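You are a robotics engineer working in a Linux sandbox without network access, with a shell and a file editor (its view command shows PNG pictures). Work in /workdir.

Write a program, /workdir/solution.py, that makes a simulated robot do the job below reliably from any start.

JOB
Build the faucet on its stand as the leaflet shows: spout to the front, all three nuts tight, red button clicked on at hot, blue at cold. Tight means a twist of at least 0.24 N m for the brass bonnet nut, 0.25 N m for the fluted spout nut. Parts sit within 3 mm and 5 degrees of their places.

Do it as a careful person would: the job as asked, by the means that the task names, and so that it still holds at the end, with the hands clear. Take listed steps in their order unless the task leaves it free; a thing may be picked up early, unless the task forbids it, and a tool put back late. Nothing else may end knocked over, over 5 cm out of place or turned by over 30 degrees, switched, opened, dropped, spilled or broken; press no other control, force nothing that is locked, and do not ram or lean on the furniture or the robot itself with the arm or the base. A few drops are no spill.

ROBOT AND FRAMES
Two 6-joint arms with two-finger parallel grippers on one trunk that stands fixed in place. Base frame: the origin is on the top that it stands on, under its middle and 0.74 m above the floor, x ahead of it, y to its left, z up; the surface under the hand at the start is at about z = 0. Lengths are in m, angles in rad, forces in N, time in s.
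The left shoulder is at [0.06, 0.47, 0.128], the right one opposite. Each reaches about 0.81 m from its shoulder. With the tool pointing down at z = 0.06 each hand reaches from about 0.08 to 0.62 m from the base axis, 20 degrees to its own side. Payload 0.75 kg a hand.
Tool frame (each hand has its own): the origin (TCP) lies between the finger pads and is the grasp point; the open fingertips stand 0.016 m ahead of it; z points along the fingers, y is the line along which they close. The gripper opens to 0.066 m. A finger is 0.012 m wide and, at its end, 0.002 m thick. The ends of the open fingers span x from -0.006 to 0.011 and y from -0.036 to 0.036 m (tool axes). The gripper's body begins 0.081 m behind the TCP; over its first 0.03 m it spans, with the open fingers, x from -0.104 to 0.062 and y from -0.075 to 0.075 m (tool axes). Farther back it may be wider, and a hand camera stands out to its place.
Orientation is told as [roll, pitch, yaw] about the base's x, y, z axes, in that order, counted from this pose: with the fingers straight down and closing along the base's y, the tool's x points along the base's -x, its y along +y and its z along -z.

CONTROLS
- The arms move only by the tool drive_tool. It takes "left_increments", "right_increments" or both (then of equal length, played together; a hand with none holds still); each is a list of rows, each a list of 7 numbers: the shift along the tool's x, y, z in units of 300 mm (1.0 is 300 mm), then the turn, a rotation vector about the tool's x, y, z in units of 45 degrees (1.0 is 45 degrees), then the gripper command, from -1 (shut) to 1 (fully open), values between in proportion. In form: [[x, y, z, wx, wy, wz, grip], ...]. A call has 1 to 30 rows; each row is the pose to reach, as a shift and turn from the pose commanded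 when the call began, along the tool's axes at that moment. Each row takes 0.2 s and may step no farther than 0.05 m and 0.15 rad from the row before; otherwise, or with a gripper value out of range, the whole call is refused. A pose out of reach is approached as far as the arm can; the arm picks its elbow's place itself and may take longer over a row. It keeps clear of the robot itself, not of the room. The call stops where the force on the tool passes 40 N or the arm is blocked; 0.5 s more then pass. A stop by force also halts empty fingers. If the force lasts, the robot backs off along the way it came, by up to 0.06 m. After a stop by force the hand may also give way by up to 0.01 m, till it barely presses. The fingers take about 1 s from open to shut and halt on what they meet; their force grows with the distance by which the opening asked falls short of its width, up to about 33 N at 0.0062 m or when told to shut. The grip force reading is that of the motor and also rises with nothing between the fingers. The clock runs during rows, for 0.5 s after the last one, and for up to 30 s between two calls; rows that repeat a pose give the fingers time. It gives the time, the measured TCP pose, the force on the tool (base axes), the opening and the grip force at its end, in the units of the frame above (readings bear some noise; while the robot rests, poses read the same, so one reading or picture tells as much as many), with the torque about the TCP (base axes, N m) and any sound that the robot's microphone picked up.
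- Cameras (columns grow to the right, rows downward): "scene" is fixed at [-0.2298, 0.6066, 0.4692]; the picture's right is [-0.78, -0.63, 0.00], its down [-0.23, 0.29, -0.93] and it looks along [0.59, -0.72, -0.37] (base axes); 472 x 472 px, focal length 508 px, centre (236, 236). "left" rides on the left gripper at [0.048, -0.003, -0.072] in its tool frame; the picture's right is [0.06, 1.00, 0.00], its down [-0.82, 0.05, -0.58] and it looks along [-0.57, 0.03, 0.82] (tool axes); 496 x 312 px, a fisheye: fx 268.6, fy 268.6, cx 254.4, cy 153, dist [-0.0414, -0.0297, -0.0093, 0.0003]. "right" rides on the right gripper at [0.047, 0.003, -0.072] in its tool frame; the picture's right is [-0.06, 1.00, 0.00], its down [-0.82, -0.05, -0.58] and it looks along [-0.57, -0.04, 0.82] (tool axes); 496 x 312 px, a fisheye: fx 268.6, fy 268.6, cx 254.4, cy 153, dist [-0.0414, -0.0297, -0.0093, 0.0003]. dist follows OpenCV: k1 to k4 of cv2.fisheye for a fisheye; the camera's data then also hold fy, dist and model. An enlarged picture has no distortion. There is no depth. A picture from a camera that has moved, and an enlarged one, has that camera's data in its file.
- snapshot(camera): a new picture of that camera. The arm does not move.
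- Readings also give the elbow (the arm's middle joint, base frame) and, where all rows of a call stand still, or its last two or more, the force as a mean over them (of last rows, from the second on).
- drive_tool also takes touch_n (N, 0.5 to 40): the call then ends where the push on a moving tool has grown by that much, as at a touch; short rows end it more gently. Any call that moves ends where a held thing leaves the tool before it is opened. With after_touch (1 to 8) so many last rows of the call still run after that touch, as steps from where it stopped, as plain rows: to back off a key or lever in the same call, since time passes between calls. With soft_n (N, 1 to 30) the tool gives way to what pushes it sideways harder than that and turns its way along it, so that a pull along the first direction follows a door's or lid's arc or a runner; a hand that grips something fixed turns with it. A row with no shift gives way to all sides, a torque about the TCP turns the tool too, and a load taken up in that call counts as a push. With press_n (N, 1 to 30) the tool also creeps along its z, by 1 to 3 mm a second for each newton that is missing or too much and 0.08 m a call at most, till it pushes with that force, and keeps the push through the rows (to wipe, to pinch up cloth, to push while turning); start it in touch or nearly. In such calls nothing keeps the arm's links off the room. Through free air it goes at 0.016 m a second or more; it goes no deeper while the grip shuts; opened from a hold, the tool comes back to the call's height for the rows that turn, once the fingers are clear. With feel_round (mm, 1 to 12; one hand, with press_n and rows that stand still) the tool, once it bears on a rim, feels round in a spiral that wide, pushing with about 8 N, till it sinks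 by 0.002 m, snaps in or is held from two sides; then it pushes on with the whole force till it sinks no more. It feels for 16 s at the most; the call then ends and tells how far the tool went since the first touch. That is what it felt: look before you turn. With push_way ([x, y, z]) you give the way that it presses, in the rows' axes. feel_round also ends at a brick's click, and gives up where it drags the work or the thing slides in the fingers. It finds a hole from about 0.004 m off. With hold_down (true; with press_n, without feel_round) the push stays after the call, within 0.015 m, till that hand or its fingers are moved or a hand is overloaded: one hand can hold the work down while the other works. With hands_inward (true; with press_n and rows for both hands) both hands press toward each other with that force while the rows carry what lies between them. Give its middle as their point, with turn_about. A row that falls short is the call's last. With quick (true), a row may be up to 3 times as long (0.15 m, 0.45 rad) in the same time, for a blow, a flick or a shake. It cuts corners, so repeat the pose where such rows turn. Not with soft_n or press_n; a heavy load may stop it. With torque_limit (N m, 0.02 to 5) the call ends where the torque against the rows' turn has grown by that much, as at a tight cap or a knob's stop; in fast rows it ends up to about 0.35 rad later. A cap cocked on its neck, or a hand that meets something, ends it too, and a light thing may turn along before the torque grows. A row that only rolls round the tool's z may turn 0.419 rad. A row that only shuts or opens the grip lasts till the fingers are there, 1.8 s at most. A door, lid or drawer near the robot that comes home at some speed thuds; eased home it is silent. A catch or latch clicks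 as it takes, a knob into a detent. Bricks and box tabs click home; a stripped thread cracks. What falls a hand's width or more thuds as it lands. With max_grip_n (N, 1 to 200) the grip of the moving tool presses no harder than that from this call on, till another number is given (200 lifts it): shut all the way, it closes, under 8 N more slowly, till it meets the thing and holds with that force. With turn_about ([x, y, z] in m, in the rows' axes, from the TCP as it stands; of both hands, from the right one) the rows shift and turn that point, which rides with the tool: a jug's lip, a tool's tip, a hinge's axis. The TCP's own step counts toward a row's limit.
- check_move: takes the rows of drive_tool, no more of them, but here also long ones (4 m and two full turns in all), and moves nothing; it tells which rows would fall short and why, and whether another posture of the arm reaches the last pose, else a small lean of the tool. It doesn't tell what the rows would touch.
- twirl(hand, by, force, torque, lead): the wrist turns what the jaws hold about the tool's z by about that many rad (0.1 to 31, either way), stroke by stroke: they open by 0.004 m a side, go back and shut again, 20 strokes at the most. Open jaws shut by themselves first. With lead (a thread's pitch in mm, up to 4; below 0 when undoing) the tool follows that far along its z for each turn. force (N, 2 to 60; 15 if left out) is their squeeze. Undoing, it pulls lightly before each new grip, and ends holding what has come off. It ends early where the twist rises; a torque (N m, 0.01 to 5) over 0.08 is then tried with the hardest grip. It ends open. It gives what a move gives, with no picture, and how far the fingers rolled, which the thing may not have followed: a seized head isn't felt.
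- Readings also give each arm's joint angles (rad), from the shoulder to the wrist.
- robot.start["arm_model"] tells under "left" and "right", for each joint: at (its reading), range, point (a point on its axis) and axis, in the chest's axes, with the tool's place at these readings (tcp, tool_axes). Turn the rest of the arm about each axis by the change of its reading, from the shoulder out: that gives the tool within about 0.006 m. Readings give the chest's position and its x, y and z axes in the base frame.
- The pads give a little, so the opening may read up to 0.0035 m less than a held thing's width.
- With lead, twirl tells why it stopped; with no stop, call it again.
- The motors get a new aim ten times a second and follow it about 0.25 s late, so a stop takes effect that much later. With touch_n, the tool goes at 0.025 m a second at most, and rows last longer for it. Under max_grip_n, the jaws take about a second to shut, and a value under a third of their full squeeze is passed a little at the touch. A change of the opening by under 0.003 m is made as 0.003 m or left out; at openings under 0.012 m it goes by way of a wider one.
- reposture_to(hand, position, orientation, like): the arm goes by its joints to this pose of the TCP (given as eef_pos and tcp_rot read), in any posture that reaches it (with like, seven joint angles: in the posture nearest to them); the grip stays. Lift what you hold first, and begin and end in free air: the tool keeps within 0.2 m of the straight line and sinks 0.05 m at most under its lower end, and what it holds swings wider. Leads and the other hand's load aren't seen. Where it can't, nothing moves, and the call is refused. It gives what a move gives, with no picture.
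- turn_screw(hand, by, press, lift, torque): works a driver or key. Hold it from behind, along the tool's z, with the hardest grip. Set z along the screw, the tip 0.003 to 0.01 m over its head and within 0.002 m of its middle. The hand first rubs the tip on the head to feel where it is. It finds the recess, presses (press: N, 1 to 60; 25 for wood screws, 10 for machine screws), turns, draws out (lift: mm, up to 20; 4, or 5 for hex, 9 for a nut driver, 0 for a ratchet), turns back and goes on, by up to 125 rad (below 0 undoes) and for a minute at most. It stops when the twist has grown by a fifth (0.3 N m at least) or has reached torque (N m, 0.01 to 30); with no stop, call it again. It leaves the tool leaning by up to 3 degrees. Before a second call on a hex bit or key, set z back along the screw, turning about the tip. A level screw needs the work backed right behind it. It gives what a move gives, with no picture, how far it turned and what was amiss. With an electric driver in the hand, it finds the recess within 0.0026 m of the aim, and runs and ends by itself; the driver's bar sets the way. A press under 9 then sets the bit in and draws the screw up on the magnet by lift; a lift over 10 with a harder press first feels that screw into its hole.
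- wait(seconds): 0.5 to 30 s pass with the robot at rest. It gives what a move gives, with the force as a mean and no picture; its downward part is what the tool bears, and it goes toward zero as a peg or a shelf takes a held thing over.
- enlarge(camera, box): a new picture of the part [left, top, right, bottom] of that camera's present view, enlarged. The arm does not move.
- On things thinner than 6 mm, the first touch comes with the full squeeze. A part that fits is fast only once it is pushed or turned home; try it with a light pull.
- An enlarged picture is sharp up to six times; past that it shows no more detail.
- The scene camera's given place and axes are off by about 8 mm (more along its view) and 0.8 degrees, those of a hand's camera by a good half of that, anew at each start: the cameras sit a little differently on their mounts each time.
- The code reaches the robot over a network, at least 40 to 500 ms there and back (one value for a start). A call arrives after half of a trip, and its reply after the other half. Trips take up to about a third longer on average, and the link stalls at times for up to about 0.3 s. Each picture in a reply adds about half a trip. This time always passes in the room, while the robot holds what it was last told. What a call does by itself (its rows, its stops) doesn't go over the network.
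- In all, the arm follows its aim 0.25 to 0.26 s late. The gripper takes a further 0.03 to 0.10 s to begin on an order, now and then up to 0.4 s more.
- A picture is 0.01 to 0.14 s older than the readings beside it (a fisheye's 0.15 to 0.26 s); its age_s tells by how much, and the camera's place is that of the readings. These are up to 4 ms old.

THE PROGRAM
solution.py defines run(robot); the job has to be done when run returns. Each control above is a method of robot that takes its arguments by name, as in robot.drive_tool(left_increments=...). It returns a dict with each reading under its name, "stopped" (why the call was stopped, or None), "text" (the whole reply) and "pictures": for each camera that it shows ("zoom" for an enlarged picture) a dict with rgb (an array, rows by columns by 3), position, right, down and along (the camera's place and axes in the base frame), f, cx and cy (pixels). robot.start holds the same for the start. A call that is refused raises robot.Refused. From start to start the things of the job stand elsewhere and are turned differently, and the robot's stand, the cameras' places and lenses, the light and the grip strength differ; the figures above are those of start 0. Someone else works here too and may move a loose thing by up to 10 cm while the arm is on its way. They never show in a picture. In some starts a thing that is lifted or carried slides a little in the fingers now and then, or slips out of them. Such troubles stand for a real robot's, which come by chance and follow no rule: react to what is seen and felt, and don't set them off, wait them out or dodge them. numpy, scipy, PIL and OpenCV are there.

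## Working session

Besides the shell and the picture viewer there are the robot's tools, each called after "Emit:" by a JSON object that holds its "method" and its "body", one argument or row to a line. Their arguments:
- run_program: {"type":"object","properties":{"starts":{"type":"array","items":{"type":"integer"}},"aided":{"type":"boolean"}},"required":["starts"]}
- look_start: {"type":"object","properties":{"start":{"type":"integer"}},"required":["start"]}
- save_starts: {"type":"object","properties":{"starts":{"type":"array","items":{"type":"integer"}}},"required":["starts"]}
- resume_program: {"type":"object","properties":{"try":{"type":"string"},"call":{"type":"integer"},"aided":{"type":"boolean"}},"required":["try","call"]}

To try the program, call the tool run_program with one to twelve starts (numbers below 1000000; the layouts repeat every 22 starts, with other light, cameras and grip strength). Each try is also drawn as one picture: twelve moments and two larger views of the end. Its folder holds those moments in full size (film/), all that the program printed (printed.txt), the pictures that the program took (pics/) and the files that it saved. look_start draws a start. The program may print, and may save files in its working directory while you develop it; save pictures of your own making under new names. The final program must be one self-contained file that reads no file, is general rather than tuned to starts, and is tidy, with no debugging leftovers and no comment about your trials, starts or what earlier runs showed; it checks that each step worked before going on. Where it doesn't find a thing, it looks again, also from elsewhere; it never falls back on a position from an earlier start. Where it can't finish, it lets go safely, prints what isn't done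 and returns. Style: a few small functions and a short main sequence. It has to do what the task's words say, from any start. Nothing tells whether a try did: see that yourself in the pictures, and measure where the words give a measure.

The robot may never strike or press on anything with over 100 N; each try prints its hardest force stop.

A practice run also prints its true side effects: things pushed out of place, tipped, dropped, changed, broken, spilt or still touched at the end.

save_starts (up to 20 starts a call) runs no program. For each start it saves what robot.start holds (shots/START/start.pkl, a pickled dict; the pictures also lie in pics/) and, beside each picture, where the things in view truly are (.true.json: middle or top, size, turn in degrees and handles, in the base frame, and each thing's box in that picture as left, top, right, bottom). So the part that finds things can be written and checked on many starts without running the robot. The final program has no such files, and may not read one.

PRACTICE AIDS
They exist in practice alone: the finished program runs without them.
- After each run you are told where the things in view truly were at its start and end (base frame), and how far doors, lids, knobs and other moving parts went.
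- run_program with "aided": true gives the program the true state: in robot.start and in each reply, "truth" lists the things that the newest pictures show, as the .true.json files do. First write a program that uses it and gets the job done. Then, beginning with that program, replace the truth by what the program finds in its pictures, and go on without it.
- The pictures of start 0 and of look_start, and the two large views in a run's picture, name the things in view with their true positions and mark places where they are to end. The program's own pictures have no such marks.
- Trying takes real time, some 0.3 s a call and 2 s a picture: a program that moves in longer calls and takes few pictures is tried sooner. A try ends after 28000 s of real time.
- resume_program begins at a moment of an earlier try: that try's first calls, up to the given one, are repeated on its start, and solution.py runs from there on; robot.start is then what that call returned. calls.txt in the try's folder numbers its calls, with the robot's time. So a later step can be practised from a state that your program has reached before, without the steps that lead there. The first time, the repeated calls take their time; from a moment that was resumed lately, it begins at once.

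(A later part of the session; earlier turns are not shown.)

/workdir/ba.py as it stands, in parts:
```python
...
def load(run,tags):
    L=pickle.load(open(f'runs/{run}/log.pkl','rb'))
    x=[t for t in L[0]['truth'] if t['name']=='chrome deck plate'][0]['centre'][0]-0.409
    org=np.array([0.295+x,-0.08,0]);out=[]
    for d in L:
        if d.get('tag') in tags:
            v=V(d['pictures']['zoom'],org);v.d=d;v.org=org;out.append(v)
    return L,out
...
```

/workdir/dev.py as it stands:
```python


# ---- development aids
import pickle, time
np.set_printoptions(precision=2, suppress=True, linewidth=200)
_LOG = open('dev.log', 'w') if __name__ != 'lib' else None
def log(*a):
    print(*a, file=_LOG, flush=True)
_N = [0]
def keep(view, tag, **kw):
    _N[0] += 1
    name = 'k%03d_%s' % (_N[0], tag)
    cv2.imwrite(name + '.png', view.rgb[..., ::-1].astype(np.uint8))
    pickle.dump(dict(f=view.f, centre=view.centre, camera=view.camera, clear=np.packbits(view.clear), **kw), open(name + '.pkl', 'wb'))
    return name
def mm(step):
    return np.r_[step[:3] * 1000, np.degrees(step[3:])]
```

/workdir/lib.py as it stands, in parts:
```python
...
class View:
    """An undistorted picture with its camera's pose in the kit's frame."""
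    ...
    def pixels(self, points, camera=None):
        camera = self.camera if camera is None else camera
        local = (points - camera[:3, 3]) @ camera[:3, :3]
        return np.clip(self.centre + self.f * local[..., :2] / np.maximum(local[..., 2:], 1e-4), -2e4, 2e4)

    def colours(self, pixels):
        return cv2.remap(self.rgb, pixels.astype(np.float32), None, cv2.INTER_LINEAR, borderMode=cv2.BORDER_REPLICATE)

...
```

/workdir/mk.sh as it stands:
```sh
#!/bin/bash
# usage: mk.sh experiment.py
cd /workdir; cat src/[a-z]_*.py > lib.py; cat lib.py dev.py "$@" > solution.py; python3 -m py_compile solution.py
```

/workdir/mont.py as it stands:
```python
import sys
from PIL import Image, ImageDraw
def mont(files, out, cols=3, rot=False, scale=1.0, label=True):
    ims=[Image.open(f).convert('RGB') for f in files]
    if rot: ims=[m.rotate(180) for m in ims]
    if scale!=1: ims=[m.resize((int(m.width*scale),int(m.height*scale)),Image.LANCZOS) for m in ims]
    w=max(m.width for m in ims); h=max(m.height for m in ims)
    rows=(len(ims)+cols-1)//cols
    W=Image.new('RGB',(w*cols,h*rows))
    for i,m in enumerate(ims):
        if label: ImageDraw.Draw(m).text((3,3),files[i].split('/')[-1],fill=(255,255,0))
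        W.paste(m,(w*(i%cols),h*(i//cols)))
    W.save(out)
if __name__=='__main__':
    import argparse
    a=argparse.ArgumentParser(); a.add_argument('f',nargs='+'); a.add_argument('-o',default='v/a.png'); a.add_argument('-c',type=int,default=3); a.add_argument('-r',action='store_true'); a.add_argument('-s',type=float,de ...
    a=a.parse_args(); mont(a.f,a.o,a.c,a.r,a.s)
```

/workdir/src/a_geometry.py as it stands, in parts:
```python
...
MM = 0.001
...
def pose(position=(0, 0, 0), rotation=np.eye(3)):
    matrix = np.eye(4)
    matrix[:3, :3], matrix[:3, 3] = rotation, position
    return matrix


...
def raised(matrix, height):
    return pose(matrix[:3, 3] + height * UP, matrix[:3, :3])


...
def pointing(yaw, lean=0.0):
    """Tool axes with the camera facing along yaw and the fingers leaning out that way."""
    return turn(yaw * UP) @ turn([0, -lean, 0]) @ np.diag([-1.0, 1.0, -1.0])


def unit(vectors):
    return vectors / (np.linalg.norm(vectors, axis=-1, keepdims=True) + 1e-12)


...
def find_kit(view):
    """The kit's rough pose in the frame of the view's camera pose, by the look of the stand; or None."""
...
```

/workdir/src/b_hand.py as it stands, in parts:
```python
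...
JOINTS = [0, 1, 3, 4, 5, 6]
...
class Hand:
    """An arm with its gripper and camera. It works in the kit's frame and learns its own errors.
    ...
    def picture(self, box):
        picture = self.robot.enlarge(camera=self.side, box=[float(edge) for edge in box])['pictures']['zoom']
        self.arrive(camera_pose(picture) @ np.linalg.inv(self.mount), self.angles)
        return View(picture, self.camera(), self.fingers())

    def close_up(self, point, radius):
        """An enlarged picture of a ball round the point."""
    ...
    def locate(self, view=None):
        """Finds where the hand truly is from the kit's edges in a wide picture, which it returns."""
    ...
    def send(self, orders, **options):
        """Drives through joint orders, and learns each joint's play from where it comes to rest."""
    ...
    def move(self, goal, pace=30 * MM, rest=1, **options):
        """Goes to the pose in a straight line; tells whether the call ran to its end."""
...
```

```bash
cd /workdir; cat runs/007_start19/solution.py | tail -80; head -c 2500 runs/007_start19/printed.txt
```

```text
import numpy as np, cv2, time, pickle
from scipy.spatial.transform import Rotation as Rot

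R0 = np.diag([-1.0, 1.0, -1.0])
def rpy(r=0, p=0, y=0):
    return Rot.from_euler('xyz', [r, p, y]).as_matrix() @ R0
LOG = []
def rec(r, **kw):
    d = {k: v for k, v in r.items() if k != 'text'}
    d.update(kw); LOG.append(d); return r
def fish(c, P):
    d = np.array(P) - c['position']
    x, y, z = d @ c['right'], d @ c['down'], d @ c['along']
    r = np.hypot(x, y); t = np.arctan2(r, z)
    td = t * (1 + sum(k * t ** (2 * i + 2) for i, k in enumerate([-0.0414, -0.0297, -0.0093, 0.0003])))
    return 254.4 + 268.6 * td * x / r, 153 + 268.6 * td * y / r

class Arm:
    def __init__(self, robot, side):
        self.robot, self.side = robot, side
        self.rd = robot.start
        self.p = np.array(self.rd[side + '_eef_pos'])
        self.R = rpy(*self.rd[side + '_tcp_rot'])
        self.g = 1.0
    def meas(self):
        return np.array(self.rd[self.side + '_eef_pos']), rpy(*self.rd[self.side + '_tcp_rot'])
    def move(self, p=None, R=None, g=None, step=0.03, astep=0.12, hold=0, tag='move', **kw):
        p = self.p if p is None else np.array(p, float)
        R = self.R if R is None else R
        g = self.g if g is None else g
        d = self.R.T @ (p - self.p)
        w = Rot.from_matrix(self.R.T @ R).as_rotvec()
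        n = max(1, int(np.ceil(max(np.linalg.norm(d) / step, np.linalg.norm(w) / astep))))
        rows = [[*(d * k / n / 0.3), *(w * k / n / (np.pi / 4)), g] for k in range(1, n + 1)]
        rows += [rows[-1]] * hold
        self.rd = self.robot.drive_tool(**{self.side + '_increments': [[float(v) for v in r] for r in rows]}, **kw)
        self.p, self.R, self.g = p, R, g
        return rec(self.rd, tag=tag, side=self.side, cp=p, cR=R)
    def zoom(self, box, tag='zoom'):
        r = self.robot.enlarge(camera=self.side, box=[float(b) for b in box])
        rec(r, tag=tag, side=self.side, box=box, read={k: v for k, v in self.rd.items() if k.startswith(self.side)}, cp=self.p, cR=self.R)
        return r['pictures']['zoom']

def run(robot):
    rec(robot.start, tag='start')
    a = Arm(robot, 'right')
    def show(t, r): print(t, r['time'], (np.array(r['right_eef_pos']) - a.p).round(4) * 1000, r['right_tcp_rot'], r['right_wrist_force'], r['right_width'], r['right_grasp_force'], r['stopped'])
    a.move([0.36, -0.2, 0.2], rpy())
    show('mv', a.move([0.30, -0.2, 0.2], rpy()))
    for k in range(5): show('wait', robot.wait(seconds=1 + k))
    a.move([0.36, -0.2, 0.2], rpy())
    show('mv', a.move([0.30, -0.2, 0.2], rpy()))
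    for k in range(5): show('rows', a.move(hold=4))
    show('mv', a.move([0.30, -0.2, 0.15], rpy()))
    for g in (0.5, 0, -1, 1): show('grip', a.move(g=g))
    show('slow', a.move([0.30, -0.2, 0.17], rpy(), step=0.002))
    show('slow', a.move([0.30, -0.2, 0.15], rpy(), step=0.002))
    show('touch', a.move([0.30, -0.2, 0.13], rpy(), step=0.005, touch_n=10))
    r = robot.reposture_to(hand='right', position=[0.3, -0.25, 0.2], orientation=[0, 0, 0]); a.p = np.array([0.3, -0.25, 0.2]); show('repo', r)
    print(r['text'])
    r = robot.check_move(right_increments=[[-1, 0, 0, 0, 0, 0, 1]]); print(r['text'])
mv 2.5 [ 3.8  0.9 -7.3] [-0.012, 0.014, 0.0] [7.6, 8.4, 2.9] 0.0661 0.1 None
wait 4.1 [ 2.4  1.  -7.5] [-0.014, 0.014, 0.002] [8.8, 7.9, 1.3] 0.0661 0.2 None
wait 6.7 [ 2.2  0.8 -7.3] [-0.012, 0.014, 0.002] [6.9, 6.6, 1.4] 0.0661 0.1 None
wait 10.4 [ 1.9  0.7 -7.1] [-0.012, 0.012, 0.002] [5.5, 6.9, 0.8] 0.0661 0.1 None
wait 15.0 [ 1.5  0.4 -6.7] [-0.012, 0.012, 0.002] [6.3, 6.2, 0.9] 0.0661 0.0 None
wait 20.6 [ 1.2  0.2 -6.3] [-0.011, 0.01, 0.002] [4.7, 4.4, 1.2] 0.0661 0.0 None
mv 22.9 [ 2.8  2.1 -7.5] [-0.014, 0.014, 0.002] [9.4, 8.8, 2.7] 0.0661 0.1 None
rows 24.6 [ 2.3  1.6 -7.8] [-0.014, 0.014, 0.002] [7.8, 8.4, 2.1] 0.0661 0.2 None
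rows 26.2 [ 2.   1.4 -7.8] [-0.014, 0.012, 0.002] [6.9, 6.8, 2.2] 0.0661 0.0 None
rows 27.9 [ 1.8  1.4 -7.7] [-0.014, 0.012, 0.002] [7.0, 7.3, 1.9] 0.0661 0.1 None
rows 29.5 [ 1.7  1.3 -7.6] [-0.012, 0.012, 0.002] [6.3, 7.0, 1.2] 0.0661 0.1 None
rows 31.1 [ 1.6  1.2 -7.4] [-0.012, 0.012, 0.002] [6.5, 6.1, 0.4] 0.0661 0.1 None
mv 32.2 [1.  0.6 5.2] [0.011, -0.009, 0.001] [-0.3, -0.3, 3.7] 0.0661 0.0 None
grip 33.2 [1.2 1.  4. ] [0.011, -0.01, 0.001] [1.8, 0.5, 3.1] 0.0501 0.0 None
grip 34.3 [1.1 0.9 3.7] [0.011, -0.009, 0.001] [-0.8, -2.1, 1.5] 0.033 0.0 None
grip 35.5 [1.  0.8 3.5] [0.011, -0.009, 0.001] [-2.2, -2.0, 0.7] 0.0 21.3 None
grip 37.2 [1.  0.6 3.2] [0.009, -0.009, 0.001] [0.0, 0.5, 4.2] 0.0661 0.0 None
slow 40.0 [-0.2 -0.6 -5.9] [-0.007, 0.005, 0.001] [-1.1, -2.5, -5.2] 0.0661 0.0 None
slow 42.8 [-0.1  0.5  3.6] [0.007, -0.005, 0.002] [2.7, 2.8, 3.3] 0.0661 0.0 None
touch 44.3 [0.7 0.9 5.8] [0.012, -0.012, 0.002] [0.8, 0.2, 4.6] 0.0661 0.0 None
repo 45.4 [ -1.2   1.7 -14.9] [-0.028, 0.03, -0.003] [1.1, 2.7, -6.8] 0.0661 0.0 None
time: 45.4
left_eef_pos: [0.2797, 0.0776, 0.2889]
left_tcp_rot: [0.012, 0.005, -0.002]
left_wrist_force: [0.1, 0.1, 0.7]
left_moment: [-0.01, 0.01, -0.02]
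left_width: 0.0661
left_grasp_force: 0.0
left_joint angles: [1.061, 0.405, 0.0, 0.796, 0.0, 1.955, 1.058]
left_elbow: [0.144, 0.319, 0.38]
right_eef_pos: [0.2988, -0.2483, 0.1851]
right_tcp_rot: [-0.028, 0.03, -0.003]
right_wrist_force: [1.1, 2.7, -6.8]
right_moment: [0.2, -0.11, 0.0]
right_width: 0.0661
right_grasp_force: 0.0
right_joint angles: [0.749, -0.072, 0.0, 1.799, 0.0, 1.456, 0.75]
right_elbow: [0.0881, -0.4439, 0.432]
chest position: [-0.0001, -0.0001, 0.1279]
chest axes: [[1.0, 0.0, 0.0], [0.0, 1.0, 0.0], [0.0, 0.0, 1.0]]
right hand would fall short: row 1 (row 1: the arm is stretched; short by 0.045 m and 0.0 rad; no clear
```

```bash
cd /workdir; python3 - <<'EOF'
import json
for s in (0,):
    for c in ('scene',):
        d=json.load(open(f'shots/{s}/pics/000_{c}.true.json'))
        print(json.dumps(d)[:3000])
EOF
ls shots/0 shots/0/pics
```

```text
{"time_s": 0.0, "things": [{"name": "chrome deck plate", "centre": [0.409, -0.08, 0.019], "size": [0.26, 0.056, 0.014], "yaw": -90.0, "tilt": 0, "foot_top_z": [0.012, 0.026], "box": [145, 251, 240, 303]}, {"name": "valve cartridge", "centre": [0.246, 0.115, 0.047], "size": [0.024, 0.024, 0.07], "yaw": -90.0, "tilt": 0, "foot_top_z": [0.012, 0.082], "box": [182, 310, 197, 348]}, {"name": "fiber gasket", "centre": [0.246, 0.172, 0.022], "size": [0.025, 0.025, 0.003], "yaw": -90.0, "tilt": 0, "foot_top_z": [0.02, 0.023], "box": [154, 357, 171, 369]}, {"name": "chrome dome", "centre": [0.316, 0.128, 0.031], "size": [0.05, 0.05, 0.038], "yaw": -90.0, "tilt": 0, "foot_top_z": [0.012, 0.05], "box": [136, 313, 169, 348]}, {"name": "cross handle", "centre": [0.329, 0.218, 0.022], "size": [0.062, 0.062, 0.02], "yaw": -90.0, "tilt": 0, "foot_top_z": [0.012, 0.032], "box": [89, 343, 119, 366]}, {"name": "spout seal ring",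 "centre": [0.44, -0.325, 0.022], "size": [0.039, 0.039, 0.004], "yaw": -90.0, "tilt": 0, "foot_top_z": [0.02, 0.024], "box": [251, 232, 267, 239]}, {"name": "valve cartridge", "centre": [0.246, -0.275, 0.047], "size": [0.024, 0.024, 0.07], "yaw": -90.0, "tilt": 0, "foot_top_z": [0.012, 0.082], "box": [314, 237, 325, 265]}, {"name": "fiber gasket", "centre": [0.246, -0.332, 0.022], "size": [0.025, 0.025, 0.003], "yaw": -90.0, "tilt": 0, "foot_top_z": [0.02, 0.023], "box": [327, 253, 338, 259]}, {"name": "chrome dome", "centre": [0.316, -0.288, 0.031], "size": [0.05, 0.05, 0.038], "yaw": -90.0, "tilt": 0, "foot_top_z": [0.012, 0.05], "box": [283, 239, 306, 261]}, {"name": "cross handle", "centre": [0.329, -0.378, 0.022], "size": [0.062, 0.062, 0.02], "yaw": -90.0, "tilt": 0, "foot_top_z": [0.012, 0.032], "box": [299, 234, 319, 246]}, {"name": "spout seal ring", "centre": [0.44, -0.395, 0.022], "size": [0.039, 0.039, 0.004], "yaw": -90.0, "tilt": 0, "foot_top_z": [0.02, 0.024], "box": [268, 224, 283, 231]}, {"name": "swing spout", "centre": [0.439, 0.169, 0.045], "size": [0.04, 0.192, 0.072], "yaw": -180.0, "tilt": 3, "foot_top_z": [0.003, 0.086], "box": [27, 279, 132, 337]}, {"name": "spray diverter", "centre": [0.384, -0.33, 0.03], "size": [0.013, 0.013, 0.036], "yaw": -90.0, "tilt": 0, "foot_top_z": [0.012, 0.048], "box": [277, 229, 283, 241]}, {"name": "brass bonnet nut", "centre": [0.252, 0.246, 0.023], "size": [0.032, 0.037, 0.022], "yaw": -22.0, "tilt": 0, "foot_top_z": [0.012, 0.034], "box": [105, 372, 133, 401]}, {"name": "red index button", "centre": [0.382, 0.185, 0.019], "size": [0.021, 0.021, 0.014], "yaw": -90.0, "tilt": 0, "foot_top_z": [0.012, 0.026], "box": [92, 330, 104, 343]}, {"name": "brass bonnet nut", "centre": [0.252, -0.395, 0.023], "size": [0.032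, 0.037, 0.022], "yaw": -90.0, "tilt": 0, "foot_top_z": [0.012, 0.034], "box": [336, 239, 352, 253]}]}
shots/0:
pics
start.pkl

shots/0/pics:
000_left.json
000_left.png
000_left.true.json
000_right.json
000_right.png
000_right.true.json
000_scene.json
000_scene.png
000_scene.true.json
```

```bash
cd /workdir; cat > e2.py <<'EOF'

def calibrate(robot):
    L, R = Hand(robot, 'left'), Hand(robot, 'right')
    L.move(pose([0.22, 0.33, 0.27], pointing(-0.5)))
    R.move(pose([0.33, -0.15, 0.28], pointing(0)))
    v = R.picture([20, 0, 490, 200])
    L.kit = R.kit = find_kit(v)
    for h, sg in ((R, -1), (L, 1)):
        if h is L:
            L.errors[14:18] = R.errors[14:18]
        for y, z, yaw in ((0.15, 0.22, 0), (0.15, 0.22, 0.7), (0.28, 0.2, 1.5), (0.25, 0.16, -0.5), (0.2, 0.15, 0.3)):
            if h is L: y = max(y, 0.22)
            h.move(pose([0.02, sg * y, z], pointing(-sg * yaw)))
            v = h.locate()
            log(h.side, 'share %.2f' % v.share, 'innov', mm(h.innov))
        h.move(pose([-0.05, sg * 0.35, 0.27], pointing(-sg * 0.5)))
    return L, R

def look(h, tag, P, yaw, lean, dist=0.19, rad=0.03):
    P = np.array(P) * MM
    rot = pointing(yaw, lean)
    eye = h.mount[:3, 3]
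    goal = pose(P + rot @ (unit(eye) * dist - eye), rot)
    try:
        h.move(raised(goal, 0.04)); h.move(goal, rest=3)
    except Trouble:
        log('no reach', tag); return
    v = h.locate()
    keep(v, 'w_' + tag, P=P)
    log(tag, 'share %.2f' % v.share, mm(h.innov), goal[:3, 3] * 1000)
    keep(h.close_up(P, rad), tag, P=P)
    h.move(raised(goal, 0.04))

def run(robot):
    L, R = calibrate(robot)
    # staircase
    R.move(pose([0.0, -0.2, 0.18], pointing(0.5)))
    base = R.order.copy(); rows = []
    seq = list(range(0, 14)) + list(range(14, -14, -1)) + list(range(-14, 8))
    for k in seq:
        R.send([base + k * np.array([1, 2.5, 1.5, 1, 1, 1]) * 0.001])
        a = R.angles.copy()
        rows.append((k, R.order.copy(), a, np.array(R.reply['right_joint angles'])[JOINTS], R.force))
    pickle.dump(rows, open('stair.pkl', 'wb'))
    K = np.array([292.5, -80, 0])
    look(R, 'cold', [0, -101.6, 62], 0.3, 0.45)
    look(R, 'cold2', [0, -101.6, 62], 1.4, 0.0)
    look(R, 'centre', [0, 0, 85], 0.6, 0.45, 0.2, 0.048)
    look(R, 'centre2', [0, 0, 110], 1.4, 0.0, 0.16, 0.03)
    for tag, P, rad in (('cart', [246, -275, 47], 0.04), ('gasket', [246, -332, 22], 0.025), ('nut', [252, -395, 23], 0.028), ('dome', [316, -288, 31], 0.035),
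                   ('handle', [329, -378, 22], 0.038), ('ring', [440, -325, 22], 0.028), ('div', [384, -330, 30], 0.028), ('snut', [400, -258, 25], 0.03), ('plate', [409, -182, 20], 0.04)):
        look(R, tag, np.array(P) - K, -0.2 if tag not in ('ring', 'div', 'plate') else 1.0, 0.45, rad=rad)
    R.move(pose([-0.05, -0.35, 0.27], pointing(0.5)))
    look(L, 'hot', [0, 101.6, 62], -1.3, 0.3)
    for tag, P, rad in (('red', [382, 185, 19], 0.025), ('blue', [388, 135, 19], 0.025), ('hub', [439, 93, 35], 0.04), ('spout', [439, 169, 45], 0.11)):
        look(L, tag, np.array(P) - K, 0.0, 0.4, rad=rad, dist=0.19 if tag != 'spout' else 0.25)
EOF
./mk.sh e2.py
```

```text
(no output)
```

Emit:
{"method": "run_program", "body": {
  "starts": [0]
}}

```text
start 0: the program ran to its end; ended at 194 s after 181 calls; force stops 0; side effects: none; picture: runs/009_start0/film.png
truly, at the start (base frame, m): chrome deck plate middle [0.409, -0.08, 0.019], turned -90.0 degrees; valve cartridge middle [0.246, 0.115, 0.047], turned -90.0 degrees; fiber gasket middle [0.246, 0.172, 0.022], turned -90.0 degrees; chrome dome middle [0.316, 0.128, 0.031], turned -90.0 degrees; cross handle middle [0.329, 0.218, 0.022], turned -90.0 degrees; spout seal ring middle [0.44, -0.325, 0.022], turned -90.0 degrees; valve cartridge middle [0.246, -0.275, 0.047], turned -90.0 degrees; fiber gasket middle [0.246, -0.332, 0.022], turned -90.0 degrees; chrome dome middle [0.316, -0.288, 0.031], turned -90.0 degrees; cross handle middle [0.329, -0.378, 0.022], turned -90.0 degrees; spout seal ring middle [0.44, -0.395, 0.022], turned -90.0 degrees; swing spout middle [0.439, 0.169, 0.045], turned -180.0 degrees; spray diverter middle [0.384, -0.33, 0.03], turned -90.0 degrees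; brass bonnet nut middle [0.252, 0.246, 0.023], turned -22.0 degrees; red index button middle [0.382, 0.185, 0.019], turned -90.0 degrees; brass bonnet nut middle [0.252, -0.395, 0.023], turned -90.0 degrees
truly, at the end (base frame, m): chrome deck plate middle [0.409, -0.08, 0.019], turned -90.0 degrees; valve cartridge middle [0.246, 0.115, 0.047], turned -90.0 degrees; fiber gasket middle [0.246, 0.172, 0.022], turned -90.0 degrees; chrome dome middle [0.316, 0.128, 0.031], turned -90.0 degrees; cross handle middle [0.329, 0.218, 0.022], turned -90.0 degrees; spout seal ring middle [0.44, -0.325, 0.022], turned -90.0 degrees; valve cartridge middle [0.246, -0.275, 0.047], turned -90.0 degrees; fiber gasket middle [0.246, -0.332, 0.022], turned -90.0 degrees; chrome dome middle [0.316, -0.288, 0.031], turned -90.0 degrees; cross handle middle [0.329, -0.378, 0.022], turned -90.0 degrees; spout seal ring middle [0.44, -0.395, 0.022], turned -90.0 degrees; swing spout middle [0.439, 0.169, 0.045], turned -180.0 degrees; spray diverter middle [0.384, -0.33, 0.03], turned -90.0 degrees; brass bonnet nut middle [0.252, 0.246, 0.023], turned -22.0 degrees; red index button middle [0.382, 0.185, 0.019], turned -90.0 degrees; brass bonnet nut middle [0.252, -0.395, 0.023], turned -90.0 degrees
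```

```bash
cd /workdir; cat runs/009_start0/dev.log; python3 - <<'EOF'
import pickle, numpy as np
import matplotlib; matplotlib.use('Agg'); import matplotlib.pyplot as plt
rows=pickle.load(open('runs/009_start0/stair.pkl','rb'))
o=np.array([r[1] for r in rows]); a=np.array([r[2] for r in rows]); q=np.array([r[3] for r in rows])
fig,ax=plt.subplots(2,3,figsize=(13,7))
for j in range(6):
    x=ax.flat[j]; x.plot((o[:,j]-o[0,j])*1000,(a[:,j]-o[0,j])*1000,'.-'); x.plot((o[:,j]-o[0,j])*1000,(q[:,j]-o[0,j])*1000,'.',alpha=.4); x.grid(); x.set_title(str(j))
plt.savefig('v/a.png',dpi=90)
EOF
```

```text
right share 0.98 innov [17.3   5.72  3.67 -0.8   1.98  0.39]
right share 0.91 innov [ 3.14 -7.69 -0.9   0.5  -0.15 -0.13]
right share 0.84 innov [ 1.86  1.48 -0.84 -0.08 -0.09 -0.04]
right share 0.96 innov [ 1.45 -0.14 -0.01  0.08  0.06  0.07]
right share 0.94 innov [-0.36  0.14  0.42  0.07 -0.01  0.04]
left share 0.86 innov [-19.95  -4.02   5.9    1.74  -3.72  -0.62]
left share 0.92 innov [0.57 2.49 0.11 0.12 0.12 0.29]
left share 0.84 innov [-0.59  1.91 -0.03 -0.34 -0.18  0.16]
left share 0.85 innov [1.48 1.49 0.56 0.15 0.23 0.17]
left share 0.84 innov [-0.06  0.36  0.05  0.02  0.06  0.05]
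cold share 0.66 [-1.15  1.32  1.1   0.2  -0.05  0.02] [ -86.49 -126.02  114.23]
cold2 share 0.82 [ 0.76 -0.45  0.17  0.07  0.12 -0.01] [ -12.09 -158.56  148.11]
centre share 0.76 [-0.16  0.7   0.95  0.09  0.06  0.06] [-82.67 -53.59 142.26]
centre2 share 0.86 [ 0.31 -0.11  0.05  0.05 -0.04 -0.02] [ -8.6  -40.52 171.26]
cart share 0.73 [-0.71  0.01 -0.14  0.05 -0.11  0.  ] [-134.11 -174.97   99.23]
gasket share 0.68 [-0.35  0.04 -0.47  0.01 -0.03 -0.01] [-134.11 -231.97   74.23]
nut share 0.71 [-0.09  0.21  0.52  0.08 -0.02  0.02] [-128.11 -294.97   75.23]
dome share 0.68 [ 0.03 -0.16 -0.13  0.03  0.01  0.02] [ -64.11 -187.97   83.23]
handle share 0.75 [-0.18 -0.22 -0.9  -0.04  0.02 -0.01] [ -51.11 -277.97   74.23]
ring share 0.69 [-1.11  0.61 -0.78 -0.01  0.15  0.02] [  97.08 -319.4    74.23]
div share 0.71 [ 1.94  0.01 -0.29  0.11  0.4   0.27] [  41.08 -324.4    82.23]
snut share 0.66 [ 0.65  0.33  0.05 -0.05  0.05 -0.08] [  19.89 -157.97   77.23]
plate share 0.78 [-0.23 -0.09 -0.53  0.15  0.01  0.08] [  66.08 -176.4    72.23]
hot share 0.72 [-0.09  2.28 -0.16  0.07  0.26  0.09] [-26.15 178.72 127.41]
red share 0.77 [-0.4   0.89  0.03  0.05  0.12 -0.01] [  2.07 260.43  75.97]
blue share 0.65 [-0.61  0.32 -0.14  0.    0.02 -0.03] [  8.07 210.43  75.97]
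hub share 0.79 [-0.97 -0.1  -0.36 -0.01 -0.03  0.  ] [ 59.07 168.43  91.97]
spout share 0.81 [ 0.16  0.01 -0.08  0.08  0.04 -0.  ] [  8.85 241.81 134.69]Traceback (most recent call last):
  File "<stdin>", line 2, in <module>
ModuleNotFoundError: No module named 'matplotlib'
```

View /workdir/v/a.png

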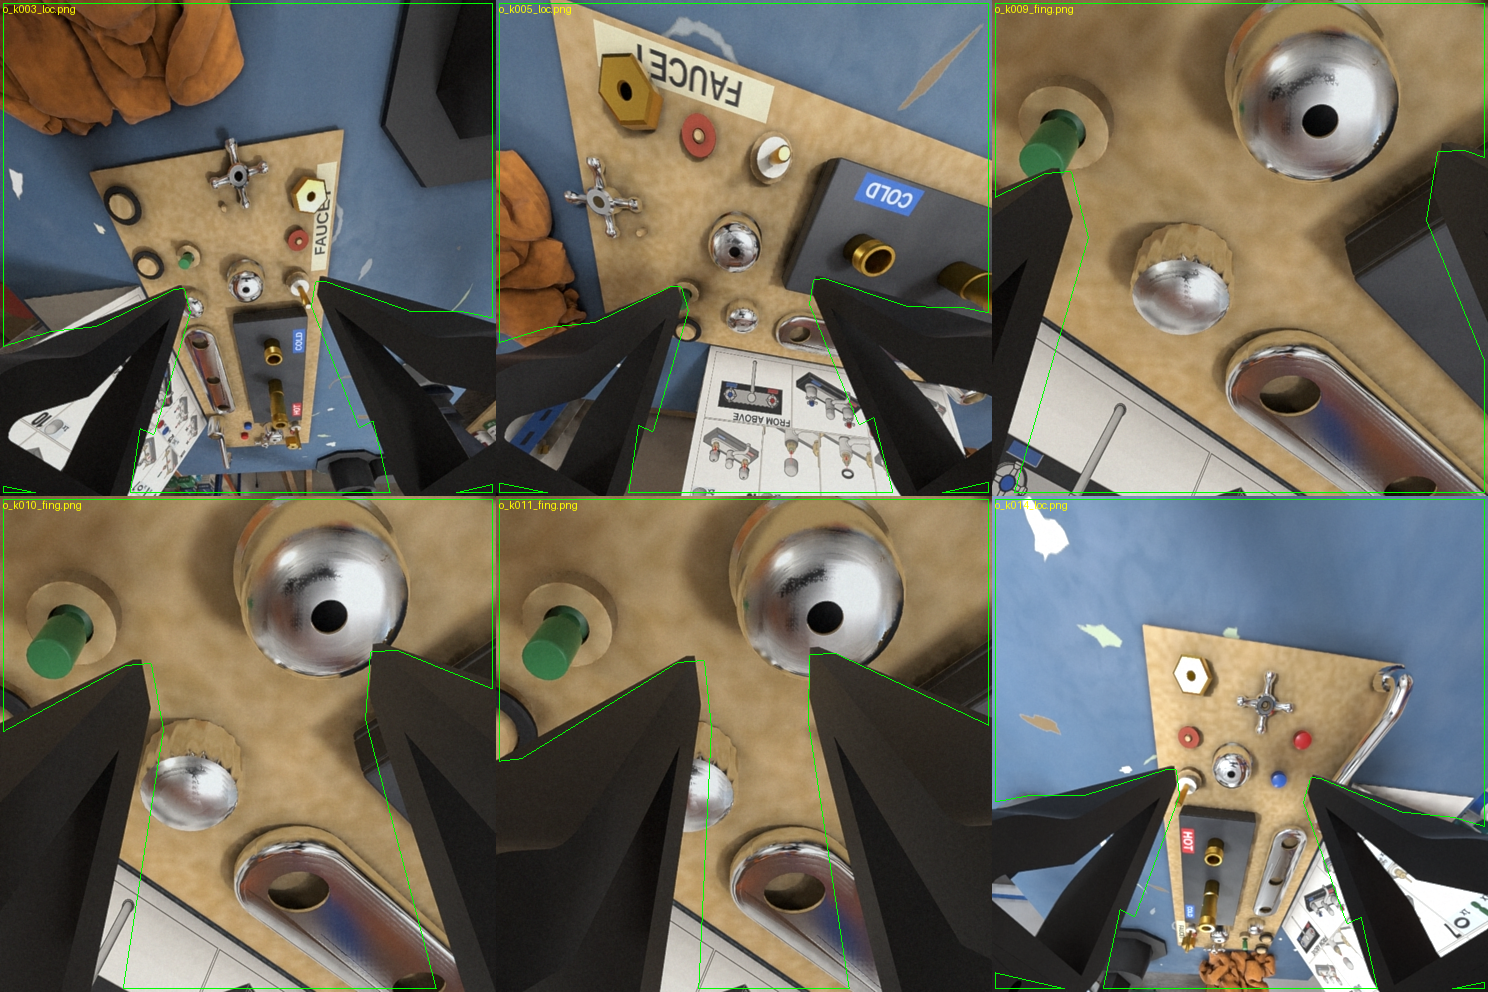

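```bash
cd /workdir; cat > plot.py <<'EOF'
import numpy as np, cv2
def plot(panels, out='v/a.png', cols=3, size=330):
    ims=[]
    for title, series in panels:
        im=np.full((size,size,3),255,np.uint8)
        allp=np.vstack([np.c_[x,y] for x,y in series]); lo,hi=allp.min(0),allp.max(0); hi=np.where(hi>lo,hi,lo+1)
        for k,(x,y) in enumerate(series):
            p=((np.c_[x,y]-lo)/(hi-lo)*(size-50)+25); p[:,1]=size-p[:,1]; p=p.round().astype(np.int32)
            c=[(200,0,0),(0,0,220),(0,150,0),(150,0,150)][k%4]
            cv2.polylines(im,[p],False,c,1,cv2.LINE_AA)
            for q in p: cv2.circle(im,tuple(map(int,q)),2,c,-1)
        cv2.putText(im,'%s x %.1f..%.1f y %.1f..%.1f'%(title,lo[0],hi[0],lo[1],hi[1]),(3,14),cv2.FONT_HERSHEY_SIMPLEX,0.42,(0,0,0),1,cv2.LINE_AA)
        cv2.rectangle(im,(0,0),(size-1,size-1),(128,128,128))
        ims.append(im)
    while len(ims)%cols: ims.append(np.full((size,size,3),255,np.uint8))
    cv2.imwrite(out,np.vstack([np.hstack(ims[i:i+cols]) for i in range(0,len(ims),cols)]))
EOF
python3 - <<'EOF'
import pickle, numpy as np
from plot import plot
rows=pickle.load(open('runs/009_start0/stair.pkl','rb'))
o=np.array([r[1] for r in rows]); a=np.array([r[2] for r in rows]); q=np.array([r[3] for r in rows])
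plot([(str(j),[((o[:,j]-o[0,j])*1000,(a[:,j]-o[0,j])*1000)]) for j in range(6)])
EOF
```

```text
(no output)
```

View /workdir/v/a.png

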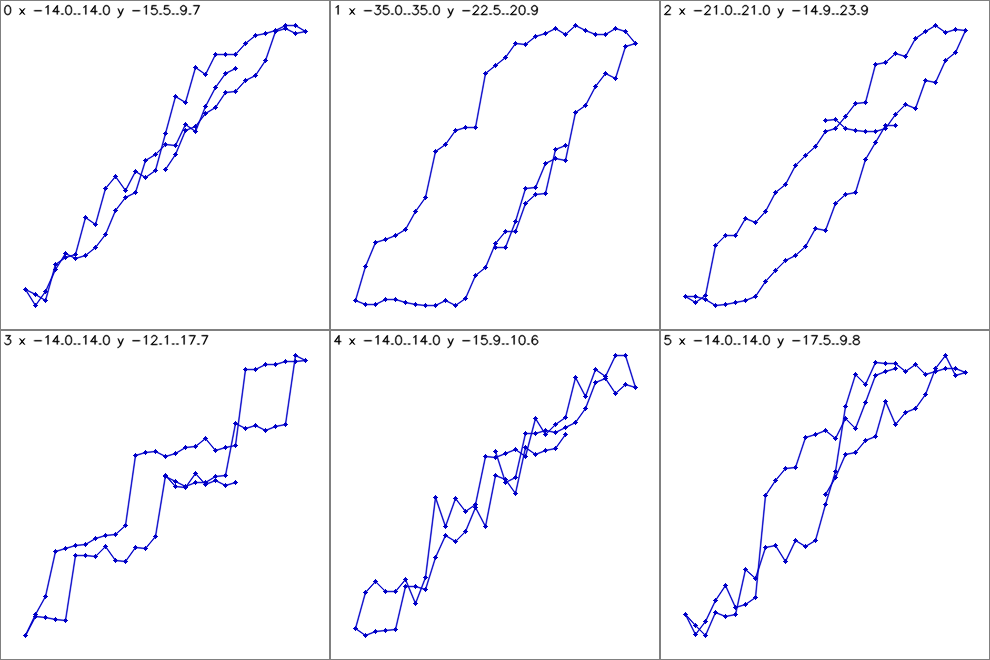

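```bash
cd /workdir; ls runs/009_start0/*.png | grep -v _w_ | grep k0 | tr '\n' ' '; python3 mont.py -r -c 3 -o v/a.png $(ls runs/009_start0/k*.png | grep -v _w_ | head -9); python3 mont.py -r -c 3 -o v/b.png $(ls runs/009_start0/k*.png | grep -v _w_ | tail -9)
```

```text
runs/009_start0/k002_cold.png runs/009_start0/k004_cold2.png runs/009_start0/k006_centre.png runs/009_start0/k008_centre2.png runs/009_start0/k010_cart.png runs/009_start0/k012_gasket.png runs/009_start0/k014_nut.png runs/009_start0/k016_dome.png runs/009_start0/k018_handle.png runs/009_start0/k020_ring.png runs/009_start0/k022_div.png runs/009_start0/k024_snut.png runs/009_start0/k026_plate.png runs/009_start0/k028_hot.png runs/009_start0/k030_red.png runs/009_start0/k032_blue.png runs/009_start0/k034_hub.png runs/009_start0/k036_spout.png 
```

View /workdir/v/a.png

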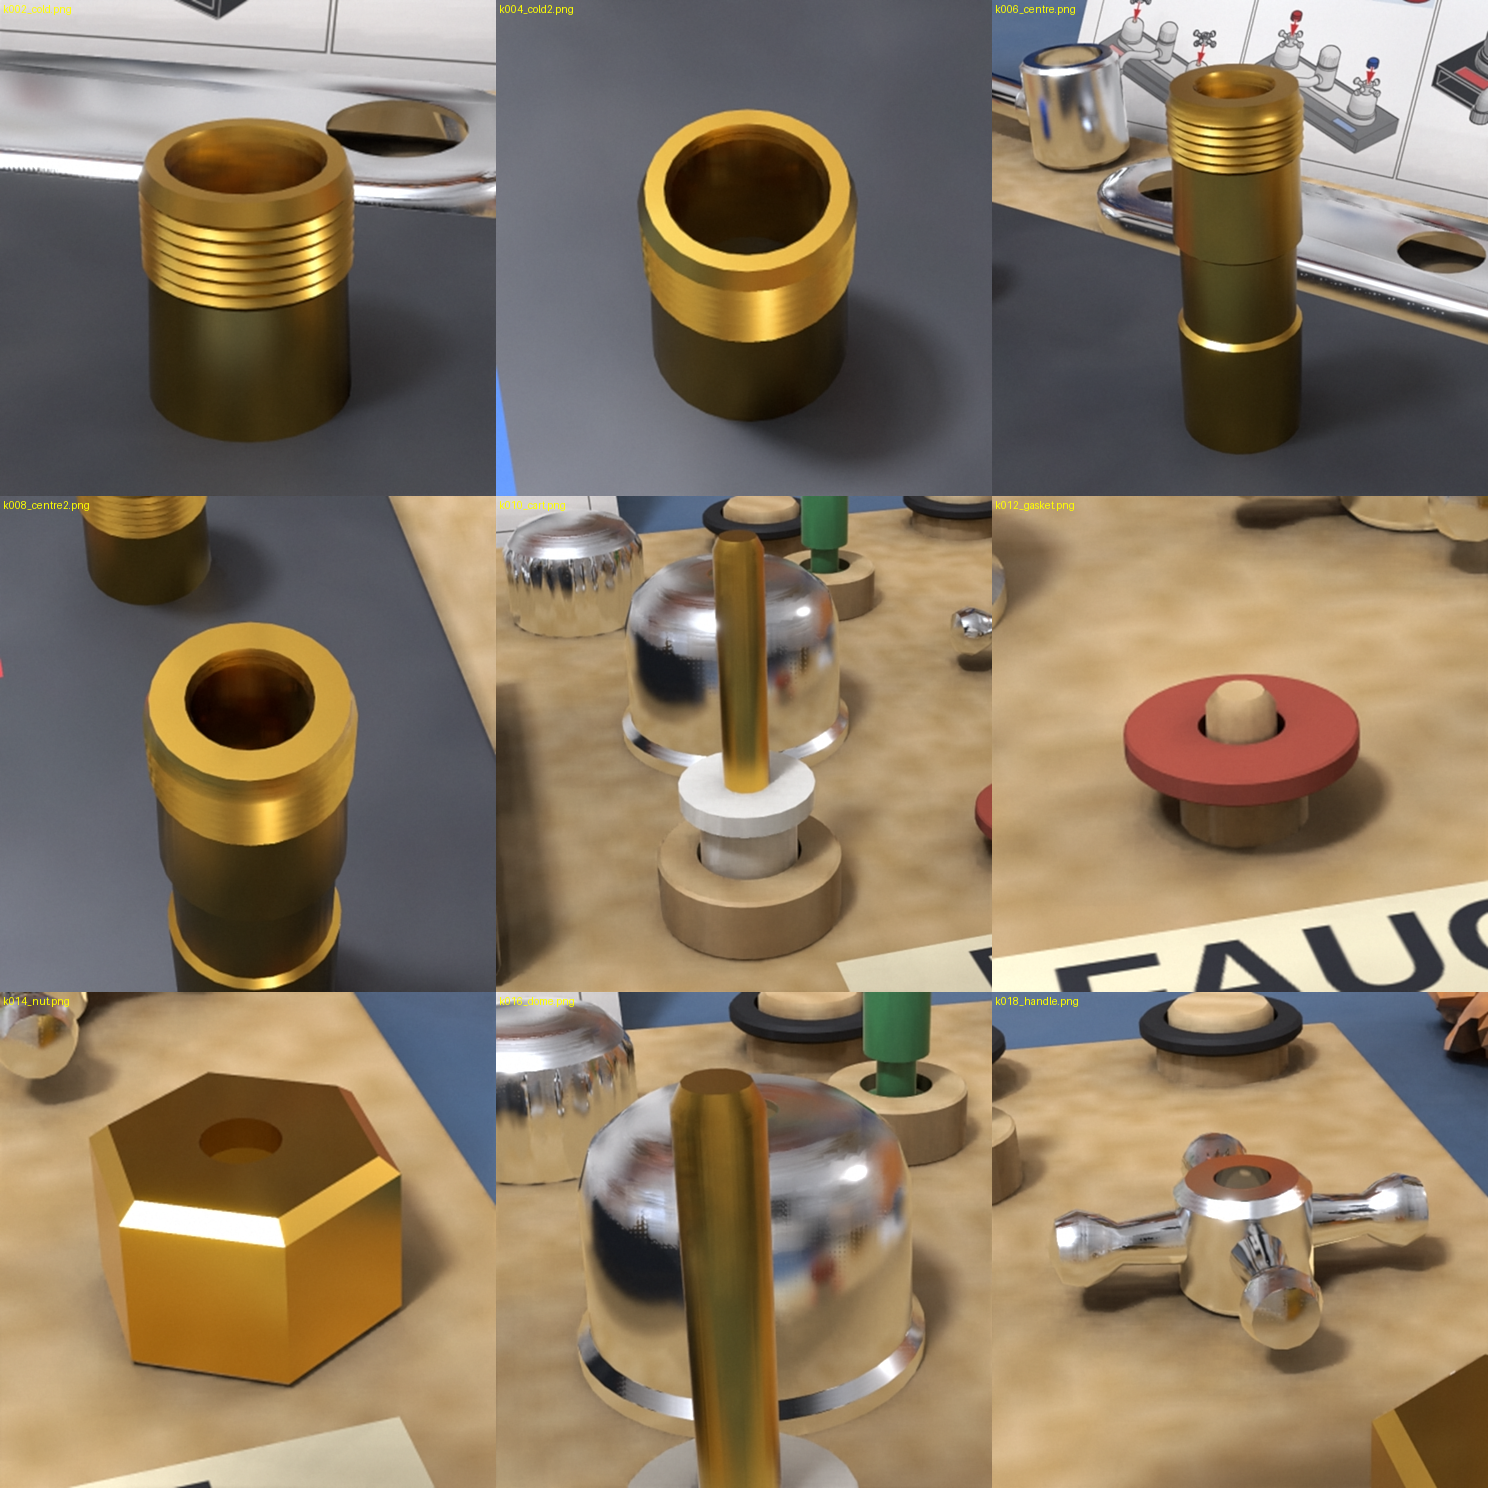

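View /workdir/v/b.png

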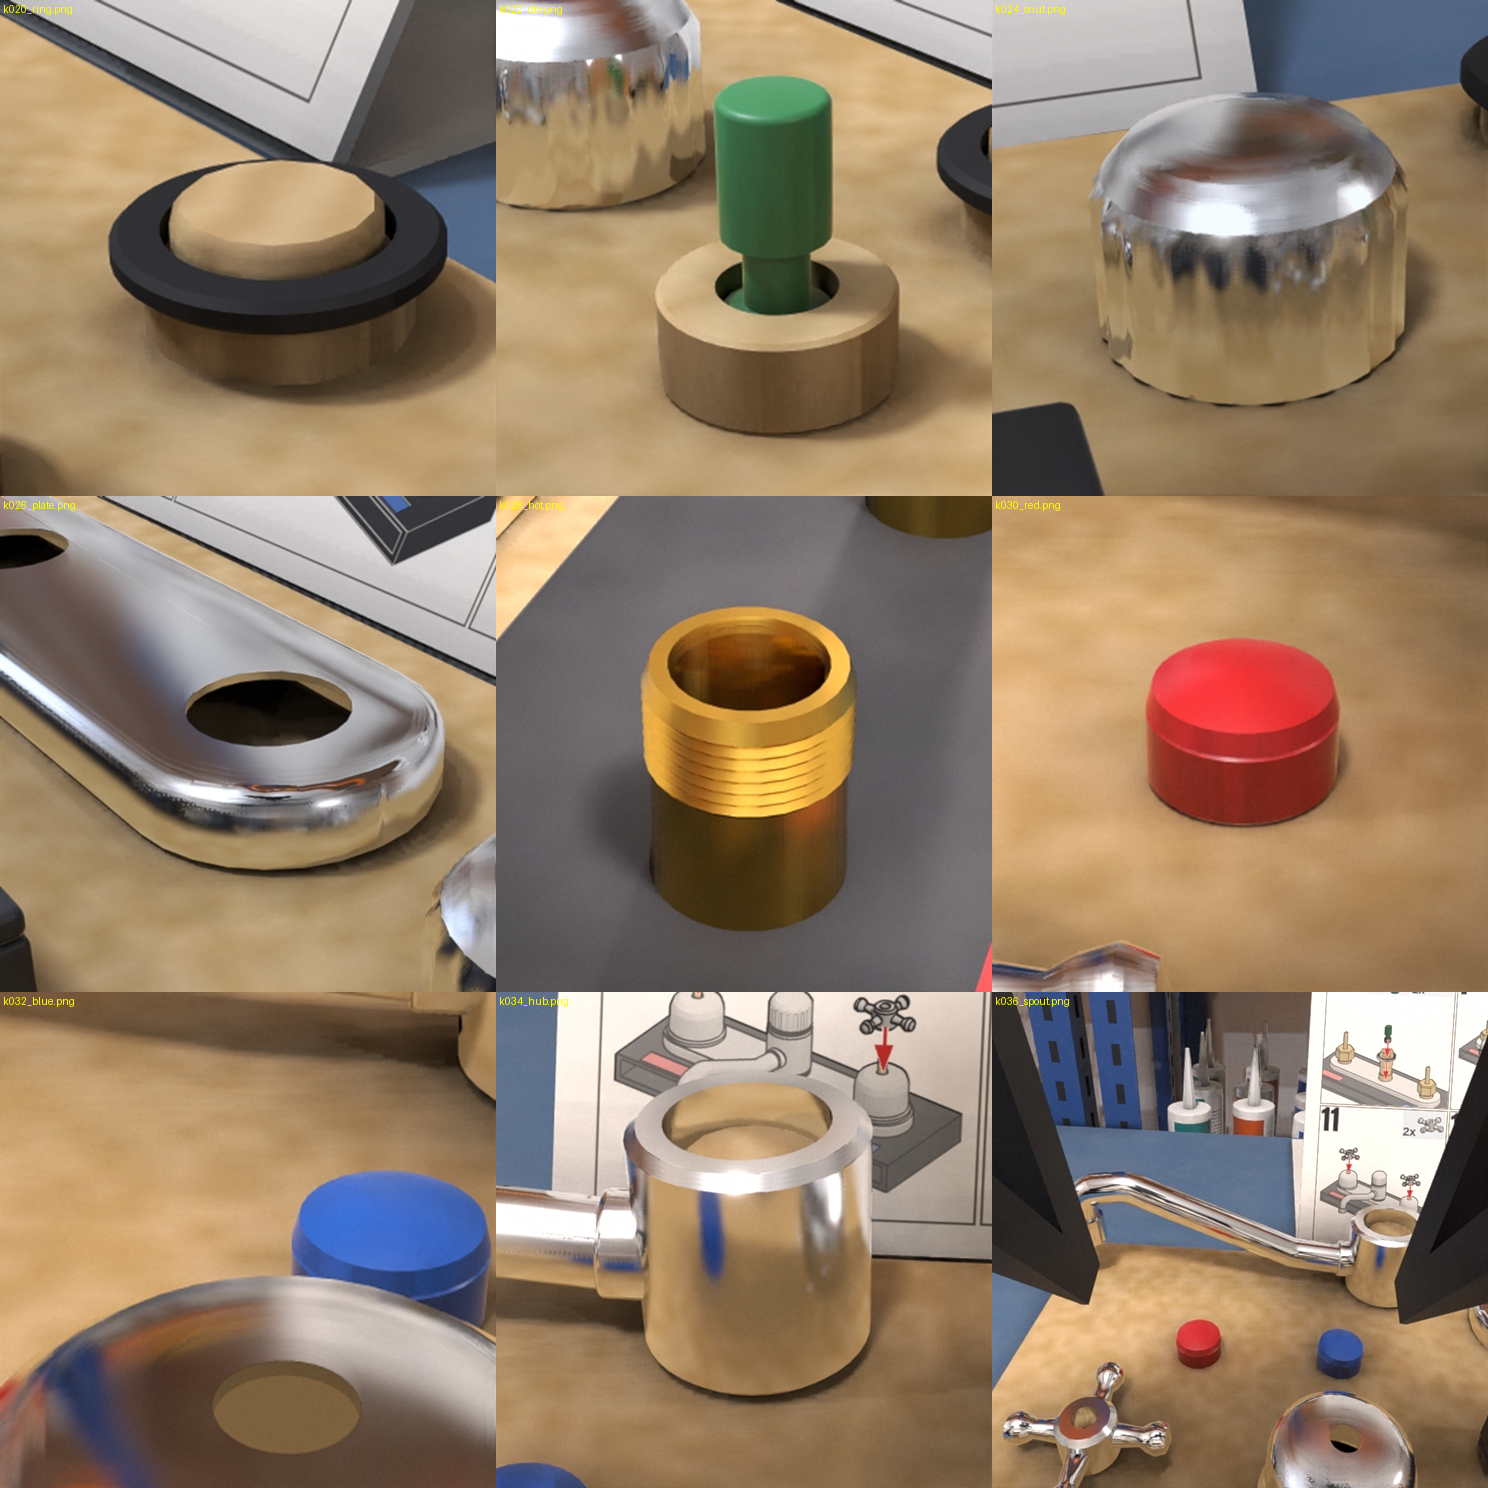

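```bash
cd /workdir; cat > side.py <<'EOF'
import sys, pickle, numpy as np, cv2
import lib
def load(f):
    d=pickle.load(open(f.replace('.png','.pkl'),'rb')); im=cv2.imread(f)[...,::-1]
    v=lib.View(dict(rgb=im,f=d['f'],cx=d['centre'][0]+.5,cy=d['centre'][1]+.5),d['camera'])
    v.clear=np.unpackbits(d['clear'])[:im.shape[0]*im.shape[1]].reshape(im.shape[:2])
    return v,d
def side(f,half,z0,z1,P=None,size=490):
    v,d=load(f); P=d['P'] if P is None else np.array(P)*1e-3
    out=lib.unit((P-v.eye)*[1,1,0]); right=np.cross(out,lib.UP)
    s=size/max(2*half,z1-z0)
    u=(np.arange(size)-size/2)/s; z=z1-np.arange(size)/s
    pts=P*[1,1,0]+u[None,:,None]*1e-3*right+z[:,None,None]*1e-3*lib.UP
    im=np.ascontiguousarray(v.colours(v.pixels(pts)).astype(np.uint8)[...,::-1]); g=im.copy()
    for k in range(-100,200,5):
        c=(0,255,255) if k%10==0 else (255,255,255)
        x=int(round(size/2+k*s)); y=int(round((z1-k)*s))
        cv2.line(g,(x,0),(x,size),c,1); cv2.line(g,(0,y),(size,y),c,1)
    im=cv2.addWeighted(im,.7,g,.3,0)
    for k in range(-100,200,10):
        cv2.putText(im,str(k),(2,int((z1-k)*s)-2),0,.4,(0,255,0)); cv2.putText(im,str(k),(int(size/2+k*s)+2,size-4),0,.4,(0,255,0))
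    cv2.putText(im,f.split('/')[-1],(200,12),0,.45,(0,255,0))
    return im
def grid(ims,cols,out):
    while len(ims)%cols: ims.append(np.zeros_like(ims[0]))
    cv2.imwrite(out,np.vstack([np.hstack(ims[i:i+cols]) for i in range(0,len(ims),cols)]))
EOF
python3 - <<'EOF'
from side import *
import glob
F=lambda t: glob.glob('runs/009_start0/k???_%s.png'%t)[0]
grid([side(F('cold'),24,36,85),side(F('centre'),40,35,133),side(F('cart'),40,5,87),side(F('gasket'),20,5,45),side(F('nut'),24,0,49),side(F('dome'),35,0,70),side(F('handle'),35,-10,60),side(F('ring'),24,0,49),side(F('div'),24,5,54)],3,'v/a.png')
grid([side(F('snut'),24,0,49),side(F('red'),20,0,40),side(F('hub'),35,0,70),side(F('hot'),24,36,85),side(F('plate'),35,-10,60),side(F('cold2'),24,36,85)],3,'v/b.png')
EOF
```

```text
(no output)
```

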